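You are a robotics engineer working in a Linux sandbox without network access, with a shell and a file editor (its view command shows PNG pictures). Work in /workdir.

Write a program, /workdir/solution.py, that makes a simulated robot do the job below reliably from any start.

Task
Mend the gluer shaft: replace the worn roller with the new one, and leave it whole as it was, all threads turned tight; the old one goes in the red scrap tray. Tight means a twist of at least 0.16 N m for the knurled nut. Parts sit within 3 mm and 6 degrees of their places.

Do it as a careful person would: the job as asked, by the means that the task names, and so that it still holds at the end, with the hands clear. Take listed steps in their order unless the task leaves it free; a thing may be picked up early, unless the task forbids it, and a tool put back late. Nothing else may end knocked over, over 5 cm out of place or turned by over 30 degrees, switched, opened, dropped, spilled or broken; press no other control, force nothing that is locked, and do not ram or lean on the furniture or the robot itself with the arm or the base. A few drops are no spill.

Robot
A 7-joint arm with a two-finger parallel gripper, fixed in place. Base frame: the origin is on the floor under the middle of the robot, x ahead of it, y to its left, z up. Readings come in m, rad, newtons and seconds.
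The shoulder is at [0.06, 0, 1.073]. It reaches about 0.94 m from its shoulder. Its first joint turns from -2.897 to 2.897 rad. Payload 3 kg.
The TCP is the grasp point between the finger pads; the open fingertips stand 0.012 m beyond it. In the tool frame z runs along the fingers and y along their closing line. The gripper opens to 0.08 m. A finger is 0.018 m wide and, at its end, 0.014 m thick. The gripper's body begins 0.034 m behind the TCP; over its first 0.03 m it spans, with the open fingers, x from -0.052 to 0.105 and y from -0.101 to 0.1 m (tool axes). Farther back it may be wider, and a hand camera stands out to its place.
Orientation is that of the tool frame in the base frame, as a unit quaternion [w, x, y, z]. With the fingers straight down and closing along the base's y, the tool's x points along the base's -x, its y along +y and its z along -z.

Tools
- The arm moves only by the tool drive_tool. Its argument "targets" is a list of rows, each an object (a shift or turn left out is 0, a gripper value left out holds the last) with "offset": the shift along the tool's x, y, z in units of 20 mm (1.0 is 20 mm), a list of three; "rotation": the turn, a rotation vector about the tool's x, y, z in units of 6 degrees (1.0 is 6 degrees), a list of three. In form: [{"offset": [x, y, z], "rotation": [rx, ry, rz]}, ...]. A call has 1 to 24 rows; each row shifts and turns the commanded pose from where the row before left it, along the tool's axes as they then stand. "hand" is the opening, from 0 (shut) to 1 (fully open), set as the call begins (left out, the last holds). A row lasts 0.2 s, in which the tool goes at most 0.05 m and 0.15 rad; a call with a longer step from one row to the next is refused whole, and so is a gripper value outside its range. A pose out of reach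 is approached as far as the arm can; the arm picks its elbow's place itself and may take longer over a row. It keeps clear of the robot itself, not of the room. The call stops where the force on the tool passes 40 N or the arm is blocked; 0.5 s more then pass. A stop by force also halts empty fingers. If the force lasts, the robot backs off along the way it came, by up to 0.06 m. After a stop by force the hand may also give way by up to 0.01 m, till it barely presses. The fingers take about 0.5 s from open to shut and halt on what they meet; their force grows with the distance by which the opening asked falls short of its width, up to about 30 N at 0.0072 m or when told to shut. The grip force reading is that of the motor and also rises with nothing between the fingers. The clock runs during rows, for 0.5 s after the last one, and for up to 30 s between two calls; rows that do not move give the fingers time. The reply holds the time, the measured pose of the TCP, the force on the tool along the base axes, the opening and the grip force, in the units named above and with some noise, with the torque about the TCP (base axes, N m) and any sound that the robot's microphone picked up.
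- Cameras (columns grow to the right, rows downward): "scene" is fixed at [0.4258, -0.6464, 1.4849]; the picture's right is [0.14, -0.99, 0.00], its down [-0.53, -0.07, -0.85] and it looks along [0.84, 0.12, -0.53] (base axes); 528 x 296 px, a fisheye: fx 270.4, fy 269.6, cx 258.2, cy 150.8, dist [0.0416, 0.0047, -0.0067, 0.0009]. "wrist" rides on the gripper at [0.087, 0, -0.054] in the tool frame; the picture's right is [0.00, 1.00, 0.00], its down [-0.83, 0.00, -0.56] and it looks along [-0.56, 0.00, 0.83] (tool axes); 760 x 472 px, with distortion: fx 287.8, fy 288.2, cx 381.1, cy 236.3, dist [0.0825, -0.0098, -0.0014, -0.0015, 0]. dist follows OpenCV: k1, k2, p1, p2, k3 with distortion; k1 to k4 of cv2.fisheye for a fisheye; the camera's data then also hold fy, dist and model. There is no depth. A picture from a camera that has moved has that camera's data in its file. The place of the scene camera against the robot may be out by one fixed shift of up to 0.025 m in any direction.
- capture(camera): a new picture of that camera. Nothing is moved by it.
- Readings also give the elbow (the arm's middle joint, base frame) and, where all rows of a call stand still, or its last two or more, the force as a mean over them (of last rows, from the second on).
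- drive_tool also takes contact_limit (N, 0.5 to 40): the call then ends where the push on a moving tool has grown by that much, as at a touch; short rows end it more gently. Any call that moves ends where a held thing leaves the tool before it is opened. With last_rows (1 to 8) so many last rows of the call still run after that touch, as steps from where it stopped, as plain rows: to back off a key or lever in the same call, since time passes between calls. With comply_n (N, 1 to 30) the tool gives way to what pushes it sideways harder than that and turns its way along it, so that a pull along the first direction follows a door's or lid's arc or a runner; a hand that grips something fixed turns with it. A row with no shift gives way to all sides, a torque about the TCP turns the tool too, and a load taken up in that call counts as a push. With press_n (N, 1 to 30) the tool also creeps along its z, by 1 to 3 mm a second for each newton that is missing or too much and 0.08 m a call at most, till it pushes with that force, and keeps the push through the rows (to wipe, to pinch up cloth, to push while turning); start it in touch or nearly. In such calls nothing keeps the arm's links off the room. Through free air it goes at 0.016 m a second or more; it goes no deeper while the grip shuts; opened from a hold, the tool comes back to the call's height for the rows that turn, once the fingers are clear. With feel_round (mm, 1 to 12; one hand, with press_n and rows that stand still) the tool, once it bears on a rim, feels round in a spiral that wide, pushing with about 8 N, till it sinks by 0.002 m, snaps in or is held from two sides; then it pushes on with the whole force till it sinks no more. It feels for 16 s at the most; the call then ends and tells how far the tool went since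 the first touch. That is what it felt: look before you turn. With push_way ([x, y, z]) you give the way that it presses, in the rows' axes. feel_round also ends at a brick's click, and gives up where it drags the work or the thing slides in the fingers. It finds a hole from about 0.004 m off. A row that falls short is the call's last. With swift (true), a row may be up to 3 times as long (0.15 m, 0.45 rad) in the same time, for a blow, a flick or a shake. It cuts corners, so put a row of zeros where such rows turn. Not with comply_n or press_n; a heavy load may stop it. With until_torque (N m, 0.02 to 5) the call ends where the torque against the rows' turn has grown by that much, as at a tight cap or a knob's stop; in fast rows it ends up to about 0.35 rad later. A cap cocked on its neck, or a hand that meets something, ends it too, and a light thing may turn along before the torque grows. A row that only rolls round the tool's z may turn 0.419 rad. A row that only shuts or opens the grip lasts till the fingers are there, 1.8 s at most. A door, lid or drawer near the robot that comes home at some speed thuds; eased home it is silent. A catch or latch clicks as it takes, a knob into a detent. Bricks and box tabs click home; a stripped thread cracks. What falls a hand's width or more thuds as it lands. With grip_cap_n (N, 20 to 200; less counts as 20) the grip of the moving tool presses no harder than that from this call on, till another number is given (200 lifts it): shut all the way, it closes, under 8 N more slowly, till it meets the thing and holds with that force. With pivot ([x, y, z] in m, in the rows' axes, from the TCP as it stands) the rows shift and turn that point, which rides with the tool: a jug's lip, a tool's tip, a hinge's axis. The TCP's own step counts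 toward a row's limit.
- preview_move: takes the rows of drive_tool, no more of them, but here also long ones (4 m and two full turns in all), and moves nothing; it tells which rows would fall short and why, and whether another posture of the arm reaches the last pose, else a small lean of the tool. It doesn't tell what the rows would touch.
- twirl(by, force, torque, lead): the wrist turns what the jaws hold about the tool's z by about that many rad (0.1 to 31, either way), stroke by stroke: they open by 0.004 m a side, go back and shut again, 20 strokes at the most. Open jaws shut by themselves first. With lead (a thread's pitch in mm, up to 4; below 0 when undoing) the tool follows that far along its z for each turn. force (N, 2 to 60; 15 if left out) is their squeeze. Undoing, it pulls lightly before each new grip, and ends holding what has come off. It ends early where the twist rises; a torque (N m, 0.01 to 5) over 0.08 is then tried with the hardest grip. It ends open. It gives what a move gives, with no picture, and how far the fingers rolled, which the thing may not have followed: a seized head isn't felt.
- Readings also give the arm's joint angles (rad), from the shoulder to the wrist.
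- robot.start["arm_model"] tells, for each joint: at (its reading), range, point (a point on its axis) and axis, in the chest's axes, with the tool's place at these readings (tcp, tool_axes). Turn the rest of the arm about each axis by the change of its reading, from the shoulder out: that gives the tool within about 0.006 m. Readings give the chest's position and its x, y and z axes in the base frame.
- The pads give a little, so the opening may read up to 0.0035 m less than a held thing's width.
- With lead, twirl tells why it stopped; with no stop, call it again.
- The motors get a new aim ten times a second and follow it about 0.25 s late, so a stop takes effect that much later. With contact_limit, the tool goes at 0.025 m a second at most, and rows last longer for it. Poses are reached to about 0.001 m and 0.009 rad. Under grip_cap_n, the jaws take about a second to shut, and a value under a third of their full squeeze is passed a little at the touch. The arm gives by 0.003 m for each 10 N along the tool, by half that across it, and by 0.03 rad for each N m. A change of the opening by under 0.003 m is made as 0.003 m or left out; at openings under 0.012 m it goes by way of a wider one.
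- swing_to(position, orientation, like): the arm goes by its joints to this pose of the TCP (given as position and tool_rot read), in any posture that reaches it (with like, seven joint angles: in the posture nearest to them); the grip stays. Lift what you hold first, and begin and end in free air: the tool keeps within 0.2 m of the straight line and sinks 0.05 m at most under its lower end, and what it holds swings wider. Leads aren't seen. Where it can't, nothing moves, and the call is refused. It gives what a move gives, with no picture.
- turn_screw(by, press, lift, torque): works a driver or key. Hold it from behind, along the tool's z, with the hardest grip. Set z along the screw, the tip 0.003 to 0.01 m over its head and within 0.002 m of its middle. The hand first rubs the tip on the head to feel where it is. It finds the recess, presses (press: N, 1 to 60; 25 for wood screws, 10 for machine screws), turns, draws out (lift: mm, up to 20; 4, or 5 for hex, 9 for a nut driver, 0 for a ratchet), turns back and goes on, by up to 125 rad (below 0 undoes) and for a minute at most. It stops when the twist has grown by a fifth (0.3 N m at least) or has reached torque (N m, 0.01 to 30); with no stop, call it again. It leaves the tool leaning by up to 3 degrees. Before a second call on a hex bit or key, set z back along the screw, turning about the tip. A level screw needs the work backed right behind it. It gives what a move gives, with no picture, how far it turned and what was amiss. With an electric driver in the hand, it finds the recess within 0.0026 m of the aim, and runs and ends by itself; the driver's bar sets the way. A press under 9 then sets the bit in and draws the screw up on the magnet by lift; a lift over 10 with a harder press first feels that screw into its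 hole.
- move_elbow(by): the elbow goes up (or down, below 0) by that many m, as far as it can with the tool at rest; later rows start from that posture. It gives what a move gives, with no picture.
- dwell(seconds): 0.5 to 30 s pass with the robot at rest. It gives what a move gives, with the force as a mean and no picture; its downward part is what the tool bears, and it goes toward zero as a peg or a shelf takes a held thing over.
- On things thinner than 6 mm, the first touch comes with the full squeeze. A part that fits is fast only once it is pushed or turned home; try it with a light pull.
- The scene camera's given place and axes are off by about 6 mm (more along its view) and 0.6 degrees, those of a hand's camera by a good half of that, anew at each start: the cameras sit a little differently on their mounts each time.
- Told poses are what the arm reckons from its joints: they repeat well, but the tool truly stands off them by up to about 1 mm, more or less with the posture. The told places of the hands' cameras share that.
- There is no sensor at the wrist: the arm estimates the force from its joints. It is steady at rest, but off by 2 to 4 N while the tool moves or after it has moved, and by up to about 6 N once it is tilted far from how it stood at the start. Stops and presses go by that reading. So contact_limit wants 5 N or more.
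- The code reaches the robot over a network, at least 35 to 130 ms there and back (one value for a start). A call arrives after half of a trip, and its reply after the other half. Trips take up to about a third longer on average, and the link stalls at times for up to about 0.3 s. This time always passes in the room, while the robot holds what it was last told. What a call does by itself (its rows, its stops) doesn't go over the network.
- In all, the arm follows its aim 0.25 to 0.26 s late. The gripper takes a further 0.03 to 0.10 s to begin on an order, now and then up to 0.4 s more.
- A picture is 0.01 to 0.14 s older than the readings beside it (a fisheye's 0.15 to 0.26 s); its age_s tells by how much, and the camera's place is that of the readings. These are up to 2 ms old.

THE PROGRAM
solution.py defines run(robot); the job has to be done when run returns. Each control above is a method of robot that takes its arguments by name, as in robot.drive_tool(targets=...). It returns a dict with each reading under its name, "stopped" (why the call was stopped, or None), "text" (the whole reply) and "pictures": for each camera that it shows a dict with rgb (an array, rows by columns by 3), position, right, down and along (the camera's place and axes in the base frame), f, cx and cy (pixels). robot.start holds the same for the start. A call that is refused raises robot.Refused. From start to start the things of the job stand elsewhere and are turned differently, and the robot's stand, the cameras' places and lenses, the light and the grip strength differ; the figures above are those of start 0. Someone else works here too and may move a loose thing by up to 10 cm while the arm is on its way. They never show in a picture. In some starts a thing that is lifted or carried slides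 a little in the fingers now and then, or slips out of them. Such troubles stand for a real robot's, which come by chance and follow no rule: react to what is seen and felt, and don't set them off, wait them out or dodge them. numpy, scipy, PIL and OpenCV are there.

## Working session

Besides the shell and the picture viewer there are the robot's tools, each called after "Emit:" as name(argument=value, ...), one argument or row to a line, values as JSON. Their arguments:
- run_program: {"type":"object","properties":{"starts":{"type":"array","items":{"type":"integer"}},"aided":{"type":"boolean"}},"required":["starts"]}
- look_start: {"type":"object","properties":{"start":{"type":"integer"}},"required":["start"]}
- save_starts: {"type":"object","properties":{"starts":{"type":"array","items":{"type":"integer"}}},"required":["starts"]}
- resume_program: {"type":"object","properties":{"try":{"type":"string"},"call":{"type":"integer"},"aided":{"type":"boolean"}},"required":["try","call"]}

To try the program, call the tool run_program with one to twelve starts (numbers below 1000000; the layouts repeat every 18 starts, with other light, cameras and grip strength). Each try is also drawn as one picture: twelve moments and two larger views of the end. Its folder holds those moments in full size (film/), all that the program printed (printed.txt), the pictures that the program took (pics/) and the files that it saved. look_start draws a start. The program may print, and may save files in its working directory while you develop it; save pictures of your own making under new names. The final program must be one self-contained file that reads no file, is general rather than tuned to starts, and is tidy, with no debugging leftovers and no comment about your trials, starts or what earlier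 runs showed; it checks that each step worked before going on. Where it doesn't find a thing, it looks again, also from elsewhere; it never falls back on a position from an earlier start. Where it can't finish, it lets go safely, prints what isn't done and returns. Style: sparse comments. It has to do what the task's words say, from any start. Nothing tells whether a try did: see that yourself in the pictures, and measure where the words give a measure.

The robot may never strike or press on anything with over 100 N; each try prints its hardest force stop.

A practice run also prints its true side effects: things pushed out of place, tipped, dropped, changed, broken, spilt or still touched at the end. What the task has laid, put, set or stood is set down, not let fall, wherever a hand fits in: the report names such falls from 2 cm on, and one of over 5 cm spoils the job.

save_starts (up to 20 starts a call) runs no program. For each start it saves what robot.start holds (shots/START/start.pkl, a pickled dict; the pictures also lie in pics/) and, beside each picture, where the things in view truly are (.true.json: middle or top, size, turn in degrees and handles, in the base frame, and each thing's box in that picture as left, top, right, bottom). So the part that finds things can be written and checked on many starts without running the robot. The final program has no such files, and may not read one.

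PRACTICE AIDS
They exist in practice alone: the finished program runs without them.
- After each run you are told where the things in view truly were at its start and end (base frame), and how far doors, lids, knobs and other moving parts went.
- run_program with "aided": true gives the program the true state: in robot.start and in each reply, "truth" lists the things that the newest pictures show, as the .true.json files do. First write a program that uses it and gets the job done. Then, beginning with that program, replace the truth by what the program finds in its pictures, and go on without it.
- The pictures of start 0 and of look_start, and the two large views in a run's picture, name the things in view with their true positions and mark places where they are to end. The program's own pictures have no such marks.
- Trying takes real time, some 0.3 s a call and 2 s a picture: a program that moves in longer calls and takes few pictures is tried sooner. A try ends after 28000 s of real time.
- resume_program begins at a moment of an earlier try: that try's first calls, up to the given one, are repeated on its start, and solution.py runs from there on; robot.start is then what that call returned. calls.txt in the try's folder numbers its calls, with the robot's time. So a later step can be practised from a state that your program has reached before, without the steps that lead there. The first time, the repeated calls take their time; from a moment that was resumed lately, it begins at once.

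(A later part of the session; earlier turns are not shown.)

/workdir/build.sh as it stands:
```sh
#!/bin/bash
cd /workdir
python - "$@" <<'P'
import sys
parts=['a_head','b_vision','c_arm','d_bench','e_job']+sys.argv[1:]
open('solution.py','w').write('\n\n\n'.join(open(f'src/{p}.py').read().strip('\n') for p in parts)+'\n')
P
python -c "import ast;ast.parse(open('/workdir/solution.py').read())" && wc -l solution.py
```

Emit:
run_program(
  starts=[153,155],
  aided=true,
)

```text
start 153: the program ran to its end; ended at 264 s after 165 calls; force stops 0; side effects: none; picture: runs/049_start153/film.png
truly, at the start (base frame, m): shaft collar middle [0.625, 0.25, 0.776], turned -90.0 degrees; belt roller middle [0.625, 0.25, 0.793], turned -90.0 degrees; short spacer sleeve middle [0.625, 0.25, 0.811], turned -90.0 degrees; new roller middle [0.6, -0.032, 0.751], turned -168.0 degrees; long spacer sleeve middle [0.625, 0.25, 0.853], turned -90.0 degrees; knurled nut middle [0.625, 0.25, 0.874], turned -90.0 degrees; worn roller middle [0.625, 0.25, 0.829], turned -90.0 degrees; red scrap tray top [0.516, 0.163, 0.744], turned -165.0 degrees
truly, at the end (base frame, m): shaft collar middle [0.625, 0.25, 0.776], turned -90.0 degrees; belt roller middle [0.625, 0.25, 0.793], turned -90.0 degrees; short spacer sleeve middle [0.625, 0.25, 0.811], turned -90.0 degrees; new roller middle [0.6, -0.032, 0.751], turned -168.0 degrees; long spacer sleeve middle [0.716, 0.094, 0.753], turned -104.0 degrees; knurled nut middle [0.536, 0.405, 0.747], turned 54.0 degrees; worn roller middle [0.516, 0.162, 0.755], turned 83.0 degrees; red scrap tray top [0.516, 0.163, 0.744], turned -165.0 degrees; scrap tray middle [0.516, 0.163, 0.752], turned -165.0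 degrees; leaflet middle [0.885, 0.285, 0.873], turned -73.0 degrees
The new roller is on the shaft, the nut is tight and the worn roller is in the scrap tray.

start 155: the program ran to its end; ended at 275 s after 166 calls; force stops 0; side effects: none; picture: runs/049_start155/film.png
truly, at the start (base frame, m): belt roller middle [0.477, 0.477, 0.793], turned -45.0 degrees; new roller middle [0.343, 0.436, 0.751], turned -72.0 degrees; long spacer sleeve middle [0.477, 0.477, 0.853], turned -45.0 degrees; knurled nut middle [0.477, 0.477, 0.874], turned -45.0 degrees; worn roller middle [0.477, 0.477, 0.829], turned -45.0 degrees; red scrap tray top [0.626, 0.368, 0.744], turned -155.0 degrees
truly, at the end (base frame, m): 
The new roller is on the shaft, the nut is tight and the worn roller is in the scrap tray.
```

```bash
cd /workdir; for d in runs/049_*; do echo -n "$d: "; grep "find_\(standing\|held\|lying\) worn" $d/log.txt | grep -o 'truetilt.[0-9]*' | awk '{print $2}' | uniq | tr '\n' ','; echo; done
```

```text
runs/049_start153: 90,180,
runs/049_start155: 90,180,179,180,
```

```bash
cd /workdir; ./build.sh z_debug z_drop; rm -f runs/0[0-3]*/*.pkl.tmp; df -h /workdir | tail -1
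```

```text
1487 solution.py
/dev/vda        252G  8.4G   73G  11% /
```

Emit:
run_program(
  starts=[153,154,155,156,157,158,159,160,161],
  aided=true,
)

```text
start 153: the program ran to its end; ended at 517 s after 370 calls; force stops 0; side effects: none; picture: runs/050_start153/film.png
truly, at the start (base frame, m): shaft collar middle [0.625, 0.25, 0.776], turned -90.0 degrees; belt roller middle [0.625, 0.25, 0.793], turned -90.0 degrees; short spacer sleeve middle [0.625, 0.25, 0.811], turned -90.0 degrees; new roller middle [0.6, -0.032, 0.751], turned -168.0 degrees; long spacer sleeve middle [0.625, 0.25, 0.853], turned -90.0 degrees; knurled nut middle [0.625, 0.25, 0.874], turned -90.0 degrees; worn roller middle [0.625, 0.25, 0.829], turned -90.0 degrees; red scrap tray top [0.516, 0.163, 0.744], turned -165.0 degrees
truly, at the end (base frame, m): shaft collar middle [0.625, 0.25, 0.776], turned -90.0 degrees; belt roller middle [0.625, 0.25, 0.793], turned -90.0 degrees; short spacer sleeve middle [0.625, 0.25, 0.811], turned -90.0 degrees; new roller middle [0.625, 0.25, 0.829], turned -150.0 degrees; long spacer sleeve middle [0.626, 0.25, 0.853], turned -89.0 degrees; knurled nut middle [0.625, 0.25, 0.874], turned -35.0 degrees; worn roller middle [0.515, 0.165, 0.755], turned -135.0 degrees; red scrap tray top [0.515, 0.163, 0.744], turned -165.0 degrees; scrap tray middle [0.515, 0.163, 0.752], turned -165.0 degrees
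Trying again: the spacer sleeve slipped out of the fingers (injected).
Trying again: the new roller slipped out of the fingers (injected).
Trying again: the new roller slipped out of the fingers (injected).
Trying again: the new roller slipped out of the fingers (injected).
The new roller is on the shaft, the nut is tight and the worn roller is in the scrap tray.

start 154: the program ran to its end; ended at 962 s after 707 calls; force stops 0; side effects: shaft worn was dropped, not set down; picture: runs/050_start154/film.png
truly, at the start (base frame, m): belt roller middle [0.407, 0.548, 0.793], turned -45.0 degrees; new roller middle [0.575, 0.588, 0.751], turned 100.0 degrees; long spacer sleeve middle [0.407, 0.548, 0.853], turned -45.0 degrees; knurled nut middle [0.407, 0.548, 0.874], turned -45.0 degrees; worn roller middle [0.407, 0.548, 0.829], turned -45.0 degrees; red scrap tray top [0.544, 0.349, 0.744], turned -41.0 degrees; scrap tray middle [0.544, 0.349, 0.752], turned -41.0 degrees
truly, at the end (base frame, m): shaft collar middle [0.407, 0.548, 0.776], turned -45.0 degrees; belt roller middle [0.407, 0.548, 0.793], turned -45.0 degrees; short spacer sleeve middle [0.407, 0.548, 0.811], turned -45.0 degrees; new roller middle [0.407, 0.548, 0.829], turned -45.0 degrees; long spacer sleeve middle [0.407, 0.548, 0.853], turned -67.0 degrees; knurled nut middle [0.407, 0.548, 0.874], turned -7.0 degrees; worn roller middle [0.596, 0.407, 0.77], turned -66.0 degrees; red scrap tray top [0.57, 0.383, 0.744], turned -34.0 degrees; scrap tray middle [0.57, 0.383, 0.752], turned -34.0 degrees
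Trying again: the spacer sleeve slipped out of the fingers (injected).
Trying again: the worn roller slipped out of the fingers (injected).
Trying again: the fingers missed the worn roller.
Trying again: the fingers missed the worn roller.
Trying again: the fingers missed the worn roller.
Trying again: the fingers missed the worn roller.
Trying again: the fingers missed the worn roller.
Trying again: the fingers missed the worn roller.
Trying again: the fingers missed the worn roller.
Trying again: the fingers missed the worn roller.
Trying again: the spacer sleeve slipped out of the fingers (injected).
Trying again: the fingers missed the worn roller.
Trying again: the fingers missed the worn roller.
The new roller is on the shaft, the nut is tight and the worn roller is in the scrap tray.

start 155: the program ran to its end; ended at 479 s after 329 calls; force stops 0; side effects: none; picture: runs/050_start155/film.png
truly, at the start (base frame, m): belt roller middle [0.477, 0.477, 0.793], turned -45.0 degrees; new roller middle [0.343, 0.436, 0.751], turned -72.0 degrees; long spacer sleeve middle [0.477, 0.477, 0.853], turned -45.0 degrees; knurled nut middle [0.477, 0.477, 0.874], turned -45.0 degrees; worn roller middle [0.477, 0.477, 0.829], turned -45.0 degrees; red scrap tray top [0.626, 0.368, 0.744], turned -155.0 degrees
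truly, at the end (base frame, m): belt roller middle [0.477, 0.477, 0.793], turned -45.0 degrees; new roller middle [0.477, 0.477, 0.829], turned -104.0 degrees; long spacer sleeve middle [0.478, 0.478, 0.853], turned -45.0 degrees; knurled nut middle [0.477, 0.477, 0.874], turned 89.0 degrees; worn roller middle [0.625, 0.368, 0.755], turned 2.0 degrees; red scrap tray top [0.626, 0.368, 0.744], turned -155.0 degrees; scrap tray middle [0.626, 0.368, 0.752], turned -155.0 degrees; leaflet middle [0.752, 0.646, 0.873], turned -38.0 degrees
Trying again: the worn roller slipped out of the fingers (injected).
Trying again: the new roller slipped out of the fingers (injected).
The new roller is on the shaft, the nut is tight and the worn roller is in the scrap tray.

start 156: the program ran to its end; ended at 34 s after 26 calls; force stops 0; side effects: none; picture: runs/050_start156/film.png
truly, at the start (base frame, m): shaft collar middle [0.689, 0.336, 0.776], turned -45.0 degrees; belt roller middle [0.689, 0.336, 0.793], turned -45.0 degrees; short spacer sleeve middle [0.689, 0.336, 0.811], turned -45.0 degrees; new roller middle [0.799, 0.161, 0.751], turned 114.0 degrees; long spacer sleeve middle [0.689, 0.336, 0.853], turned -45.0 degrees; knurled nut middle [0.689, 0.336, 0.874], turned -45.0 degrees; worn roller middle [0.689, 0.336, 0.829], turned -45.0 degrees; red scrap tray top [0.877, 0.269, 0.744], turned -45.0 degrees
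truly, at the end (base frame, m): belt roller middle [0.689, 0.336, 0.793], turned -45.0 degrees; new roller middle [0.799, 0.161, 0.751], turned 114.0 degrees; long spacer sleeve middle [0.689, 0.336, 0.853], turned -45.0 degrees; knurled nut middle [0.689, 0.336, 0.874], turned -45.0 degrees; worn roller middle [0.689, 0.336, 0.829], turned -45.0 degrees; red scrap tray top [0.877, 0.269, 0.744], turned -45.0 degrees
Stopped: the shaft is nowhere to be seen. Not done: find the shaft, take off the nut, take off the sleeve, scrap the worn roller, fit the new roller, put back the sleeve, put back the nut, tighten the nut, see that the worn roller is in the tray.

start 157: the program ran to its end; ended at 496 s after 346 calls; force stops 0; side effects: shaft scrap was pushed out of place; shaft scrap was dropped, not set down; shaft worn was dropped, not set down; shaft nut was dropped, not set down; picture: runs/050_start157/film.png
truly, at the start (base frame, m): shaft collar middle [0.725, 0.0, 0.776], turned -90.0 degrees; belt roller middle [0.725, 0.0, 0.793], turned -90.0 degrees; new roller middle [0.614, -0.088, 0.751], turned -39.0 degrees; long spacer sleeve middle [0.725, 0.0, 0.853], turned -90.0 degrees; knurled nut middle [0.725, 0.0, 0.874], turned -90.0 degrees; worn roller middle [0.725, 0.0, 0.829], turned -90.0 degrees; red scrap tray top [0.81, -0.18, 0.744], turned -90.0 degrees
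truly, at the end (base frame, m): shaft collar middle [0.725, 0.0, 0.776], turned -90.0 degrees; belt roller middle [0.725, 0.0, 0.793], turned -90.0 degrees; short spacer sleeve middle [0.725, 0.0, 0.811], turned -90.0 degrees; new roller middle [0.725, 0.0, 0.829], turned 30.0 degrees; long spacer sleeve middle [0.725, 0.0, 0.853], turned 56.0 degrees; knurled nut middle [0.725, 0.0, 0.874], turned 26.0 degrees; worn roller middle [0.513, 0.039, 0.755], turned 88.0 degrees; red scrap tray top [0.513, 0.039, 0.744], turned 95.0 degrees; scrap tray middle [0.513, 0.039, 0.752], turned 95.0 degrees
Trying again: the knurled nut slipped out of the fingers (injected).
Trying again: the spacer sleeve slipped out of the fingers (injected).
Trying again: the worn roller slipped out of the fingers (injected).
Trying again: the worn roller slipped out of the fingers (injected).
The new roller is on the shaft, the nut is tight and the worn roller is in the scrap tray.

start 158: the program ran to its end; ended at 482 s after 333 calls; force stops 0; side effects: none; picture: runs/050_start158/film.png
truly, at the start (base frame, m): shaft collar middle [0.675, 0.4, 0.776], turned -90.0 degrees; belt roller middle [0.675, 0.4, 0.793], turned -90.0 degrees; short spacer sleeve middle [0.675, 0.4, 0.811], turned -90.0 degrees; new roller middle [0.611, 0.221, 0.751], turned 143.0 degrees; long spacer sleeve middle [0.675, 0.4, 0.853], turned -90.0 degrees; knurled nut middle [0.675, 0.4, 0.874], turned -90.0 degrees; worn roller middle [0.675, 0.4, 0.829], turned -90.0 degrees; red scrap tray top [0.76, 0.22, 0.744], turned -90.0 degrees
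truly, at the end (base frame, m): shaft collar middle [0.675, 0.4, 0.776], turned -90.0 degrees; belt roller middle [0.675, 0.4, 0.793], turned -90.0 degrees; short spacer sleeve middle [0.675, 0.4, 0.811], turned -90.0 degrees; new roller middle [0.675, 0.4, 0.829], turned 150.0 degrees; long spacer sleeve middle [0.675, 0.4, 0.853], turned -71.0 degrees; knurled nut middle [0.675, 0.4, 0.874], turned 77.0 degrees; worn roller middle [0.76, 0.219, 0.755], turned 82.0 degrees; red scrap tray top [0.76, 0.22, 0.744], turned -90.0 degrees; scrap tray middle [0.76, 0.22, 0.752], turned -90.0 degrees; leaflet middle [0.851, 0.531, 0.873], turned -85.0 degrees
Trying again: the spacer sleeve slipped out of the fingers (injected).
Trying again: the worn roller slipped out of the fingers (injected).
Trying again: the new roller slipped out of the fingers (injected).
Trying again: the knurled nut slipped out of the fingers (injected).
The new roller is on the shaft, the nut is tight and the worn roller is in the scrap tray.

start 159: the program ran to its end; ended at 471 s after 330 calls; force stops 0; side effects: none; picture: runs/050_start159/film.png
truly, at the start (base frame, m): shaft collar middle [0.477, 0.548, 0.776], turned -45.0 degrees; belt roller middle [0.477, 0.548, 0.793], turned -45.0 degrees; short spacer sleeve middle [0.477, 0.548, 0.811], turned -45.0 degrees; new roller middle [0.481, 0.413, 0.751], turned -90.0 degrees; long spacer sleeve middle [0.477, 0.548, 0.853], turned -45.0 degrees; knurled nut middle [0.477, 0.548, 0.874], turned -45.0 degrees; worn roller middle [0.477, 0.548, 0.829], turned -45.0 degrees; red scrap tray top [0.665, 0.481, 0.744], turned -45.0 degrees
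truly, at the end (base frame, m): shaft collar middle [0.477, 0.548, 0.776], turned -45.0 degrees; belt roller middle [0.477, 0.548, 0.793], turned -45.0 degrees; short spacer sleeve middle [0.477, 0.548, 0.811], turned -45.0 degrees; new roller middle [0.477, 0.548, 0.829], turned -105.0 degrees; long spacer sleeve middle [0.478, 0.548, 0.853], turned -52.0 degrees; knurled nut middle [0.477, 0.548, 0.874], turned 87.0 degrees; worn roller middle [0.669, 0.485, 0.755], turned -63.0 degrees; red scrap tray top [0.667, 0.483, 0.744], turned -46.0 degrees; scrap tray middle [0.667, 0.483, 0.752], turned -46.0 degrees; leaflet middle [0.681, 0.807, 0.873], turned -53.0 degrees
Trying again: the worn roller slipped out of the fingers (injected).
Trying again: the spacer sleeve slipped out of the fingers (injected).
The new roller is on the shaft, the nut is tight and the worn roller is in the scrap tray.

start 160: the program ran to its end; ended at 858 s after 711 calls; force stops 0; side effects: shaft worn was dropped, not set down; picture: runs/050_start160/film.png
truly, at the start (base frame, m): belt roller middle [0.194, 0.689, 0.793], turned -45.0 degrees; new roller middle [0.283, 0.622, 0.751], turned 31.0 degrees; long spacer sleeve middle [0.194, 0.689, 0.853], turned -45.0 degrees; knurled nut middle [0.194, 0.689, 0.874], turned -45.0 degrees; worn roller middle [0.194, 0.689, 0.829], turned -45.0 degrees; red scrap tray top [0.325, 0.48, 0.744], turned 47.0 degrees; scrap tray middle [0.325, 0.48, 0.752], turned 47.0 degrees
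truly, at the end (base frame, m): shaft collar middle [0.194, 0.69, 0.776], turned -45.0 degrees; belt roller middle [0.194, 0.69, 0.793], turned -45.0 degrees; short spacer sleeve middle [0.194, 0.69, 0.811], turned -45.0 degrees; new roller middle [0.194, 0.689, 0.829], turned 75.0 degrees; long spacer sleeve middle [0.195, 0.69, 0.853], turned -55.0 degrees; knurled nut middle [0.194, 0.689, 0.874], turned 73.0 degrees; worn roller middle [0.301, 0.51, 0.77], turned -105.0 degrees; red scrap tray top [0.327, 0.485, 0.744], turned 53.0 degrees; scrap tray middle [0.327, 0.485, 0.752], turned 53.0 degrees
Trying again: the worn roller slipped out of the fingers.
Trying again: the worn roller slipped out of the fingers (injected).
Trying again: the fingers missed the worn roller.
Trying again: the fingers missed the worn roller.
Trying again: the fingers missed the worn roller.
Trying again: the fingers missed the worn roller.
Trying again: the fingers missed the worn roller.
Trying again: the fingers missed the worn roller.
Trying again: the fingers missed the worn roller.
Trying again: the fingers missed the worn roller.
Trying again: the spacer sleeve slipped out of the fingers (injected).
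Trying again: the spacer sleeve slipped out of the fingers (injected).
Trying again: the knurled nut slipped out of the fingers (injected).
The new roller is on the shaft, the nut is tight and the worn roller is in the scrap tray.

start 161: the program ran to its end; ended at 536 s after 371 calls; force stops 0; side effects: none; picture: runs/050_start161/film.png
truly, at the start (base frame, m): shaft collar middle [0.548, 0.548, 0.776], turned -45.0 degrees; belt roller middle [0.548, 0.548, 0.793], turned -45.0 degrees; short spacer sleeve middle [0.548, 0.548, 0.811], turned -45.0 degrees; new roller middle [0.609, 0.351, 0.751], turned -162.0 degrees; long spacer sleeve middle [0.548, 0.548, 0.853], turned -45.0 degrees; knurled nut middle [0.548, 0.548, 0.874], turned -45.0 degrees; worn roller middle [0.548, 0.548, 0.829], turned -45.0 degrees; red scrap tray top [0.735, 0.481, 0.744], turned -45.0 degrees
truly, at the end (base frame, m): belt roller middle [0.548, 0.548, 0.793], turned -45.0 degrees; new roller middle [0.548, 0.548, 0.829], turned -165.0 degrees; long spacer sleeve middle [0.548, 0.548, 0.853], turned -33.0 degrees; knurled nut middle [0.548, 0.548, 0.874], turned 87.0 degrees; worn roller middle [0.737, 0.482, 0.755], turned -27.0 degrees; red scrap tray top [0.735, 0.481, 0.744], turned -45.0 degrees; scrap tray middle [0.735, 0.481, 0.752], turned -45.0 degrees; leaflet middle [0.727, 0.722, 0.873], turned -45.0 degrees
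Trying again: the knurled nut slipped out of the fingers (injected).
Trying again: the new roller slipped out of the fingers (injected).
Trying again: the spacer sleeve slipped out of the fingers (injected).
Trying again: the spacer sleeve slipped out of the fingers (injected).
The new roller is on the shaft, the nut is tight and the worn roller is in the scrap tray.
```

```bash
cd /workdir; ls runs | tail -20; ls runs/050_start156 runs/050_start156/pics; cat runs/050_start156/printed.txt | head -30; wc -l src/*.py
```

```text
047_start148
047_start149
047_start150
047_start151
047_start152
048_start146
048_start150
048_start153
048_start155
049_start153
049_start155
050_start153
050_start154
050_start155
050_start156
050_start157
050_start158
050_start159
050_start160
050_start161
runs/050_start156:
01_survey.pkl
02_survey.pkl
03_survey.pkl
04_survey.pkl
05_survey.pkl
06_survey.pkl
07_survey.pkl
08_survey.pkl
09_survey.pkl
10_survey.pkl
11_survey.pkl
12_survey.pkl
calls.txt
film
film.png
log.txt
pics
printed.txt
solution.py

runs/050_start156/pics:
000_scene.json
000_scene.png
000_wrist.json
000_wrist.png
003_wrist.json
003_wrist.png
006_wrist.json
006_wrist.png
008_wrist.json
008_wrist.png
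010_wrist.json
010_wrist.png
013_wrist.json
013_wrist.png
015_wrist.json
015_wrist.png
018_wrist.json
018_wrist.png
020_wrist.json
020_wrist.png
023_wrist.json
023_wrist.png
025_wrist.json
025_wrist.png
027_wrist.json
027_wrist.png
030_wrist.json
030_wrist.png
Stopped: the shaft is nowhere to be seen. Not done: find the shaft, take off the nut, take off the sleeve, scrap the worn roller, fit the new roller, put back the sleeve, put back the nut, tighten the nut, see that the worn roller is in the tray.
   68 src/a_head.py
  372 src/b_vision.py
  211 src/c_arm.py
  107 src/d_bench.py
  631 src/e_job.py
   71 src/z_debug.py
   19 src/z_drop.py
   11 src/z_exp.py
   31 src/z_lay.py
    7 src/z_lay2.py
    7 src/z_resume_nut.py
 1535 total
```

```bash
cd /workdir; cat src/a_head.py src/b_vision.py
```

```text
"""Replace the worn roller on the gluer shaft, using the wrist camera and touch."""
from collections import namedtuple
from itertools import product

import cv2
import numpy as np
from scipy.optimize import least_squares
from scipy.spatial.distance import cdist
from scipy.spatial.transform import Rotation

TURN = 2 * np.pi
UP = np.array([0.0, 0.0, 1.0])

# Colours are (log red/green, log blue/green), measured against the bench's wood.
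WOOD, PALE, RED, BLUE = (0.0, 0.0), (-0.14, 0.17), (0.63, 0.15), (-0.55, 0.55)

# face: radius of the flat, bright top; seat: height of the part's foot over the bench when on the shaft;
# rise: how far over its middle it is gripped.
Part = namedtuple('Part', 'name radius height bore face hexed colour seat rise')
NUT = Part('knurled nut', 0.020, 0.014, 0.00625, 0.0197, False, (0.08, -0.69), 0.127, 0.006)
SLEEVE = Part('spacer sleeve', 0.016, 0.026, 0.0101, 0.0161, False, PALE, 0.100, 0.004)
WORN = Part('worn roller', 0.028, 0.022, 0.0087, 0.0191, True, (0.20, -0.06), 0.078, 0.0058)
NEW = Part('new roller', 0.028, 0.022, 0.0087, 0.0191, True, (0.33, -0.26), 0.078, 0.011)
PARTS = NUT, SLEEVE, WORN, NEW
PLATE, TRAY = (0.055, 0.050, 0.008), (0.065, 0.050, 0.025)  # half length, half width, height
SHAFT_TIP, HEXAGON_TOP, PITCH = 0.145, 0.1235, 0.00175


def heading(angle):
    return np.stack([np.cos(angle), np.sin(angle), np.zeros_like(angle)], -1)


def wrap(angle, period=TURN):
    return (angle + period / 2) % period - period / 2


def at_height(point, z):
    return np.array([point[0], point[1], z])


def apart(a, b):
    return np.linalg.norm((a - b)[..., :2], axis=-1)


def turned(vector):
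    return Rotation.from_rotvec(vector).as_matrix()


def circle(centre, radius, count=36):
    return centre + radius * heading(np.arange(count) * TURN / count)


def hand_boxes(opening):
    """Low and high corners of the boxes that make up the hand, in tool axes; the fingers come first."""
    w = opening / 2
    boxes = []
    for x, y, z0, z1 in (0.009, 0.015, -0.012, 0.012), (0.011, 0.022, -0.02, -0.012), (0.011, 0.028, -0.034, -0.02):
        boxes += [[(-x, w, z0), (x, w + y, z1)], [(-x, -w - y, z0), (x, -w, z1)]]
    boxes += [[(-0.022, -0.102, -0.1), (0.022, 0.102, -0.034)], [(-0.052, -0.022, -0.094), (0, 0.022, -0.056)],
              [(0, -0.022, -0.1), (0.107, 0.022, -0.038)], [(-0.046, -0.09, -0.16), (0.046, 0.09, -0.1)],
              [(-0.07, -0.07, -0.29), (0.07, 0.07, -0.16)]]
    return np.array(boxes)


def corners(box):
    return np.array(list(product(*box.T)))


# ---------------------------------------------------------------- seeing

class View:
    """A wrist picture. Its tones are brightness and the two colour values, all against the wood."""

    def __init__(self, picture, wood=None, mount=np.zeros(6)):
        self.lens = picture
        self.remount(mount)
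        rgb = picture['rgb'].astype(np.float32)
        log = np.log(cv2.GaussianBlur(rgb, (0, 0), 0.7) + 4)
        self.wood = self.commonest_brown(log) if wood is None else wood
        log -= self.wood
        self.rgb = cv2.GaussianBlur(rgb, (0, 0), 0.6) / np.exp(self.wood)
        self.tones = np.dstack([log[..., 1], log[..., 0] - log[..., 1], log[..., 2] - log[..., 1]])
        self.open = np.ones(rgb.shape[:2], np.float32)

    @staticmethod
    def commonest_brown(log):
        log = log[::4, ::4].reshape(-1, 3)
        colour = log[:, ::2] - log[:, 1:2]
        middle = np.array([0.2, -0.27])
        for reach in 0.2, 0.12, 0.07, 0.07:
            distance = np.linalg.norm(colour - middle, axis=1)
            near = distance <= max(reach, distance.min())
            middle = np.median(colour[near], 0)
        return (np.median(log[near, 1]) + np.array([middle[0], 0, middle[1]])).astype(np.float32)

    def remount(self, mount):
        axes = np.array([self.lens['right'], self.lens['down'], self.lens['along']]).T
        self.eye = self.lens['position'] + axes @ mount[:3]
        self.axes = axes @ turned(mount[3:])

    def project(self, points):
        local = (points - self.eye) @ self.axes
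        depth = np.maximum(local[..., 2], 1e-3)
        x, y = np.clip(local[..., 0] / depth, -2, 2), np.clip(local[..., 1] / depth, -2, 2)
        k1, k2, p1, p2 = self.lens['dist'][:4]
        r2 = x * x + y * y
        gain = 1 + k1 * r2 + k2 * r2 * r2
        u = x * gain + 2 * p1 * x * y + p2 * (r2 + 2 * x * x)
        v = y * gain + 2 * p2 * x * y + p1 * (r2 + 2 * y * y)
        return np.stack([self.lens['cx'] + self.lens['f'] * u, self.lens['cy'] + self.lens['fy'] * v], -1)

    def on_level(self, pixel, z):
        matrix = np.array([[self.lens['f'], 0, self.lens['cx']], [0, self.lens['fy'], self.lens['cy']], [0, 0, 1]])
        ray = self.axes @ np.append(cv2.undistortPoints(np.float64([[pixel]]), matrix, self.lens['dist']), 1)
        return self.eye + ray * (z - self.eye[2]) / min(ray[2], -0.05)

    def hull(self, points):
        return cv2.convexHull(self.project(points).round().astype(np.int32))

    def hide(self, points):
        outline = self.hull(points)
        cv2.fillConvexPoly(self.open, outline, 0)
        cv2.polylines(self.open, [outline], True, 0, 12)

    @staticmethod
    def read(image, pixels):
        grid = pixels.astype(np.float32).reshape(len(pixels), -1, 2)
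        return cv2.remap(image, grid, None, cv2.INTER_LINEAR).reshape(pixels.shape[:-1] + image.shape[2:])

    def sample(self, points):
        pixels = self.project(points)
        return self.read(self.tones, pixels), self.read(self.open, pixels) > 0.99

    def edges(self, points, outward, contrast, reach):
        """Near each point, the strongest drop of a mix of red, green and blue in the outward direction."""
        pixels = self.project(points)
        along = self.project(points + 1e-4 * np.cross(outward, UP)) - pixels
        normal = along[:, ::-1] * [1, -1] / np.maximum(np.linalg.norm(along, axis=1, keepdims=True), 1e-9)
        normal *= np.sign(((self.project(points + 1e-4 * outward) - pixels) * normal).sum(1, keepdims=True))
        steps = np.arange(-reach - 1.5, reach + 1.6, 0.5)
        lines = pixels[:, None] + steps[:, None] * normal[:, None]
        profile = self.read(self.rgb, lines) @ np.array(contrast, float)
        drop = profile[:, :-4] - profile[:, 4:]
        best = np.argmax(drop[:, 1:-1] * np.exp(-0.3 * (steps[3:-3] / reach) ** 2), 1) + 1
        a, b, c = (drop[np.arange(len(best)), best + k] for k in (-1, 0, 1))
        shift = steps[best + 2] + 0.25 * (a - c) / np.minimum(a - 2 * b + c, -1e-6)
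        found = (b > 0.04) & (b >= a) & (b >= c) & (self.read(self.open, lines)[np.arange(len(best)), best + 2] > 0.99)
        return found, (pixels + shift[:, None] * normal)[found], normal[found]


def like(tones, colour, spread):
    return np.exp(-((tones[..., 1] - colour[0]) ** 2 + (tones[..., 2] - colour[1]) ** 2) / (2 * spread ** 2))


def fit(model, start, doubt, reaches):
    """Move a model's outlines onto the edges in the pictures. Gives its values and the share of points that fit."""
    start, doubt = np.array(start, float), np.array(doubt, float)
    x = np.zeros(len(start))
    for reach in reaches:
        seen = [view.edges(points, outward, contrast, reach) for view, points, outward, contrast in model(start + x * doubt)]

        def misfit(x):
            return np.concatenate([((view.project(points[found]) - pixels) * normal).sum(1)
                                   for (view, points, _, _), (found, pixels, normal) in zip(model(start + x * doubt), seen)])

        scale = max(0.4, reach / 5)

        def cost(x):
            miss = misfit(x)
            return np.concatenate([np.sign(miss) * scale * np.sqrt(np.log1p((miss / scale) ** 2)), 0.5 * x])

        x = least_squares(cost, x, diff_step=None, ftol=1e-4, xtol=1e-4, max_nfev=25).x
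    return start + x * doubt, np.sum(np.abs(misfit(x)) < 1.2) / sum(len(found) for found, _, _ in seen)


def box_sides(centre, yaw, size):
    """Points along the four sides of a rectangle, and the outward direction at each."""
    side = np.repeat(np.arange(4), 20)
    outward, along = heading(yaw + side * TURN / 4), heading(yaw + (side + 1) * TURN / 4)
    half = np.array(size)[:, None]
    return centre + half[side % 2] * outward + np.tile(np.linspace(-0.8, 0.8, 20), 4)[:, None] * half[1 - side % 2] * along, outward


def rim_outline(view, part, top, axes=np.eye(3)):
    """A roller's hub, or the silhouette of the nut or sleeve."""
    outward = heading((np.arange(60) + 0.5) * TURN / 60) @ axes.T
    if part.hexed:
        return view, top + part.face * outward, outward, (0, 0, 1)
    near = outward @ (view.eye - top) > part.face
    if part is NUT:
        return view, top + part.face * outward - np.outer(near, part.height * axes[:, 2]), outward, (0, 1, -1)
    return view, top + part.face * outward - np.outer(near, part.height * axes[:, 2]), outward, (-1, 0, 1)


def bore_outline(view, part, top, yaw, axes):
    angle = (np.arange(60) + 0.5) * TURN / 60
    normal = np.round(angle / (TURN / 6)) * TURN / 6 if part.hexed else angle
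    rim = heading(angle + yaw) / np.cos(angle - normal)[:, None]
    return view, top + part.bore * rim @ axes.T, -heading(normal + yaw) @ axes.T, (0.4, 0.4, 0.2)


Face = namedtuple('Face', 'top yaw tilt share')
Place = namedtuple('Place', 'point yaw')


def fit_face(view, part, top, doubt_z=1e-5, doubt_tilt=1e-5):
    """Exact middle of a top face, the turn of its hexagon, its tilt, and how well it fits."""
    def model(x):
        axes = turned([x[4], x[5], 0])
        return [rim_outline(view, part, x[:3], axes), bore_outline(view, part, x[:3], x[3], axes)]

    angle = np.arange(72) * TURN / 72
    x = np.concatenate([top, [0, 0, 0]])
    for reaches in (5, 3), (3, 2):
        ring = x[:3] + 1.08 * part.bore * heading(angle) @ turned([x[4], x[5], 0]).T
        x[3] = np.angle(view.sample(ring)[0][:, 0] @ np.exp(6j * angle)) / 6 if part.hexed else 0
        x, share = fit(model, x, [0.004, 0.004, doubt_z, 0.2, doubt_tilt, doubt_tilt], reaches)
    return Face(x[:3], x[3], np.array([x[4], x[5], 0]), share)


def band(image, inner, outer, pixel):
    """Mean of an image over a ring round each of its points."""
    span = np.arange(-int(outer / pixel), int(outer / pixel) + 1) * pixel
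    radius = np.hypot(span, span[:, None])
    ring = ((radius >= inner) & (radius <= outer)).astype(np.float32)
    return cv2.filter2D(image.astype(np.float32), -1, ring / ring.sum(), borderType=cv2.BORDER_CONSTANT)


def level_grid(centre, half, pixel):
    span = np.arange(-half, half + pixel / 2, pixel)
    return centre + np.stack(np.broadcast_arrays(span, span[:, None], 0), -1)


def face_scores(view, part, grid, pixel):
    """How much each point of a level grid looks like the middle of the part's top face, up to 1."""
    tones, clear = view.sample(grid)
    inner, outer = part.bore * (1.16 if part.hexed else 1) + 0.001, part.face - 0.001
    face = like(tones, NUT.colour, 0.2) if part is NUT else like(tones, PALE, 0.13)
    bright = band(tones[..., 0], inner, outer, pixel)
    rough = np.sqrt(np.maximum(band(tones[..., 0] ** 2, inner, outer, pixel) - bright ** 2, 0))
    step = bright - band(tones[..., 0], 0, part.bore - 0.0015, pixel)
    score = band(face * clear, inner, outer, pixel) * np.clip(step / (0.25 + 2 * rough), 0, 1)
    if part.hexed:
        tyre = band((tones[..., 1] > 0.07) * clear, part.face + 0.0015, part.radius - 0.001, pixel)
        return score * np.clip(2 * tyre - 0.4, 0, 1)
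    beyond = band(face * (tones[..., 0] > bright - 0.25), part.face + 0.0012, part.face + 0.0035, pixel)
    tyre = band(tones[..., 1] > 0.12, 0.0215, 0.027, pixel) if part is SLEEVE else 0
    return score * np.clip(1.5 - 1.6 * beyond, 0, 1) * np.clip(1.6 - 1.6 * tyre, 0, 1)


def blotchy(view, top):
    """Whether a roller's tyre is patchy with wear, not of one even colour."""
    tones, clear = view.sample(np.array([circle(top, radius, 72) for radius in (0.0215, 0.023, 0.0245)]))
    bright = tones[..., 0].mean(0)
    patches = np.abs(bright - sum(np.roll(bright, k) for k in range(-6, 7)) / 13)[clear.all(0)]
    return len(patches) > 0 and np.median(patches) > 0.02


def likely_tops(view, part, centre, half, least, possible=lambda points: True):
    grid = level_grid(centre, half + 0.03, 0.002)
    score = face_scores(view, part, grid, 0.002) * (apart(grid, centre) <= 1.42 * half) * possible(grid)
    tops = []
    while len(tops) < 3 and score.max() > least:
        tops.append(grid[np.unravel_index(np.argmax(score), score.shape)])
        score *= apart(grid, tops[-1]) > 0.02
    return tops


def find_standing(view, part, centre, half, possible):
    """The top face of a part that stands on the bench within half of centre, or None."""
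    best = None
    for top in likely_tops(view, part, centre + part.height * UP, half, 0.15, possible):
        close = np.linalg.norm(top - view.eye) < 0.17
        face = fit_face(view, part, top, 0.003 if close else 1e-5, 0.03 if close else 1e-5)
        if part.hexed and blotchy(view, face.top) != (part is WORN):
            continue
        match = face_scores(view, part, level_grid(face.top, 0.03, 0.001), 0.001)[29:32, 29:32].max()
        if match * face.share > (best.share if best else 0.3):
            best = face._replace(share=match * face.share)
    return best


def find_held(view, part, top):
    """The top face of the part in the fingers, which should be near top, or None."""
    faces = [fit_face(view, part, start, 0.005, 0.1) for start in [top] + likely_tops(view, part, top, 0.016, 0.05)]
    best = max(faces, key=lambda face: face.share)
    return best if best.share > 0.45 else None


def find_on_shaft(view, part, foot):
    """How far over its seat the part sits as the topmost one on the shaft, or None."""
    def model(top):
        rim = rim_outline(view, part, top)
        if part is not SLEEVE:
            return [rim]
        bore = bore_outline(view, part, top, 0, np.eye(3))
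        far = rim[2] @ (view.eye - top) < 0
        return [(view, rim[1][far], rim[2][far], rim[3]), (view, bore[1][~far], bore[2][~far], bore[3])]

    seated = foot + (part.seat + part.height) * UP
    best = (0.3 if part is NUT else 0.5), None
    for gap in np.arange(0, SHAFT_TIP - part.seat + 0.002, 0.003):
        face = view.sample(circle(seated + gap * UP, part.face - 0.003))[0]
        if like(face, NUT.colour if part is NUT else PALE, 0.25).mean() < 0.45:
            continue
        top, share = fit(model, seated + gap * UP, [0.0004, 0.0004, 0.003], (6, 3, 2))
        if part.hexed:
            share *= np.mean(view.sample(circle(top, 0.023))[0][:, 1] > 0.07)
        if share > best[0] and apart(top, foot) < 0.003 and top[2] > seated[2] - 0.003:
            best = share, top[2] - seated[2]
    return best[1]


def blobs(mask, least, most=8):
    count, labels, stats, middles = cv2.connectedComponentsWithStats(mask.astype(np.uint8))
    order = sorted(range(1, count), key=lambda k: -stats[k, cv2.CC_STAT_AREA])
    return [(middles[k], labels == k) for k in order[:most] if stats[k, cv2.CC_STAT_AREA] >= least]


def find_lying(view, part, bench, possible):
    """A part on its side, or None. Its top is given as if it stood upright round its middle; its yaw is its axis."""
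    def outline(middle, yaw):
        ring = circle(0, part.radius, 20)[:, :2] @ [heading(yaw + TURN / 4), UP]
        ends = [middle + ring + side * part.height * heading(yaw) for side in (-0.5, 0.5)]
        return cv2.convexHull(view.project(np.vstack(ends)).astype(np.float32))

    def centroid(polygon):
        moments = cv2.moments(polygon)
        return np.array([moments['m10'], moments['m01']]) / max(moments['m00'], 1e-6)

    rivals = [like(view.tones, colour, 1) for colour in (WOOD, RED, BLUE, PALE, NUT.colour) if colour != part.colour]
    mask = np.uint8(view.open * like(view.tones, part.colour, 1) > np.max(rivals, 0) - 0.005)
    mask = cv2.morphologyEx(cv2.morphologyEx(mask, cv2.MORPH_OPEN, np.ones((3, 3))), cv2.MORPH_CLOSE, np.ones((5, 5)))
    best = None
    for _, blob in blobs(mask, 120, 30):
        shape = cv2.convexHull(cv2.findNonZero(blob.astype(np.uint8))).astype(np.float32)
        middle = view.on_level(centroid(shape), bench + part.radius)
        if apart(middle, view.eye) > 0.3 or not possible(middle):
            continue
        for yaw in np.arange(0, TURN / 2, 0.06):
            shifted = view.on_level(2 * centroid(shape) - centroid(outline(middle, yaw)), middle[2])
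            model = outline(shifted, yaw)
            common = cv2.intersectConvexConvex(shape, model)[0]
            share = common / (cv2.contourArea(shape) + cv2.contourArea(model) - common)
            if share > (best.share if best else 0.83):
                best = Face(shifted + part.height / 2 * UP, yaw, TURN / 4 * heading(yaw + TURN / 4), share)
    return best


def find_stand(view):
    """Foot of the shaft: under a yellow nut, a blue plate of the right size with wood all round it."""
    best = 0.15, None
    for pixel, _ in blobs(like(view.tones, NUT.colour, 0.2) * view.open > 0.6, 40):
        for drop in np.arange(0.08, 0.7, 0.004):
            nut = view.on_level(pixel, view.eye[2] - drop)
            foot = nut - (NUT.seat + 0.011) * UP
            rings = [circle(nut, 0.014), circle(nut, 0.029), circle(foot + 0.01 * UP, 0.044), circle(foot, 0.095)]
            tones, clear = view.sample(np.array(rings))
            yellow = like(tones, NUT.colour, 0.25).mean(1)
            score = yellow[0] * (1 - yellow[1]) * (like(tones[2], BLUE, 0.25) * clear[2]).mean()
            score *= (like(tones[3], WOOD, 0.1) * clear[3]).mean()
            best = max(best, (score, foot), key=lambda pair: pair[0])
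    return best[1]


def plate_yaw(views, foot):
    """The plate's long axis, from its two ears and its four corners."""
    angle = np.arange(120) * TURN / 120
    ears = square = 0
    for view in views:
        tones, clear = view.sample(np.array([circle(foot + 0.01 * UP, r, 120) for r in (0.06, 0.066)]))
        square += (like(tones, BLUE, 0.25) * clear).sum(0) @ np.exp(4j * angle)
        tones, clear = view.sample(np.array([circle(foot + 0.005 * UP, r, 120) for r in (0.06, 0.074)]))
        ears += (like(tones, PALE, 0.12) * (tones[..., 0] < 0) * clear).sum(0) @ np.exp(2j * angle)
    yaw = np.angle(-square) / 4
    return yaw if (ears * np.exp(-2j * yaw)).real > 0 else yaw + TURN / 4


def calibrate(views, foot, yaw, doubt_z, reaches=(24, 14, 9, 5, 3, 2)):
    """Fit the shaft's foot, the plate's turn and the camera's error on its mount to views from several sides."""
    def in_sight(view):
        ray = (box_sides(foot, yaw, PLATE)[0] - view.eye)[:, :2]
        nearest = np.clip(ray @ (foot - view.eye)[:2] / (ray * ray).sum(1), 0, 1)
        return apart(view.eye[:2] + nearest[:, None] * ray, foot[:2]) > 0.034

    def model(x):
        points, outward = box_sides(x[:3] + PLATE[2] * UP, x[3], PLATE)
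        outlines = []
        for view, seen in zip(views, sights):
            view.remount(x[4:])
            outlines.append((view, points[seen], outward[seen], (-1, 0, 1)))
            outlines.append(rim_outline(view, NUT, x[:3] + (NUT.seat + NUT.height) * UP))
        return outlines

    sights = [in_sight(view) for view in views]
    doubt = [0.01, 0.01, doubt_z, 0.1, 0.003, 0.003, 0.006, 0.005, 0.005, 0.005]
    x, share = fit(model, np.concatenate([foot, [yaw], np.zeros(6)]), doubt, reaches)
    model(x)
    return x[:3], x[3], x[4:], share


def find_tray(view, bench):
    def model(x):
        points, outward = box_sides(at_height(x, bench), x[2], TRAY)
        far = ((view.eye - points) * outward).sum(1, keepdims=True) < 0
        return [(view, points + np.where(far, TRAY[2] * UP, 0.004 * UP - 0.001 * outward), outward, (1, -1, 0))]

    for pixel, blob in blobs((like(view.tones, RED, 0.22) > 0.5) & (view.tones[..., 1] > 0.42) & (view.open > 0), 300):
        grid = level_grid(view.on_level(pixel, bench + 0.015), 0.12, 0.002)
        inside = view.read(blob.astype(np.float32), view.project(grid)) > 0.5
        if inside.sum() < 1000:
            continue
        box = cv2.boxPoints(cv2.minAreaRect(np.float32(grid[inside][:, :2])))
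        long = max(box[1] - box[0], box[2] - box[1], key=np.linalg.norm)
        x, share = fit(model, [*box.mean(0), np.arctan2(long[1], long[0])], [0.02, 0.02, 0.3], (12, 6, 4))
        if share > 0.4:
            return Place(at_height(x, bench), x[2])
    return None


def find_card(views, foot):
    """The middle of the instruction card's lower edge and the way that it leans, or None."""
    best = 25, None
    along, depth = np.arange(-0.55, 0.55, 0.005), np.arange(0.05, 0.5, 0.005)
    for angle in np.arange(0, TURN, 0.03):
        grid = foot + depth[:, None, None] * heading(angle) + along[:, None] * heading(angle + TURN / 4)
        edge = 0
        for view in views:
            tones, clear = view.sample(grid)
            wood, paper = (like(tones, WOOD, 0.1) > 0.5) & clear, (like(tones, PALE, 0.08) > 0.5) & clear
            edge = edge + (wood[:-3] & paper[3:] & (tones[3:, :, 0] > tones[:-3, :, 0] + 0.25))
        row = np.argmax(edge.sum(1))
        if edge[row].sum() > best[0]:
            run = along[np.convolve(edge[row] > 0, np.ones(7), 'same') > 4]
            if len(run):
                middle = foot + depth[row + 1] * heading(angle) + (run[0] + run[-1]) / 2 * heading(angle + TURN / 4)
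                best = edge[row].sum(), Place(middle, angle)
    return best[1]
```

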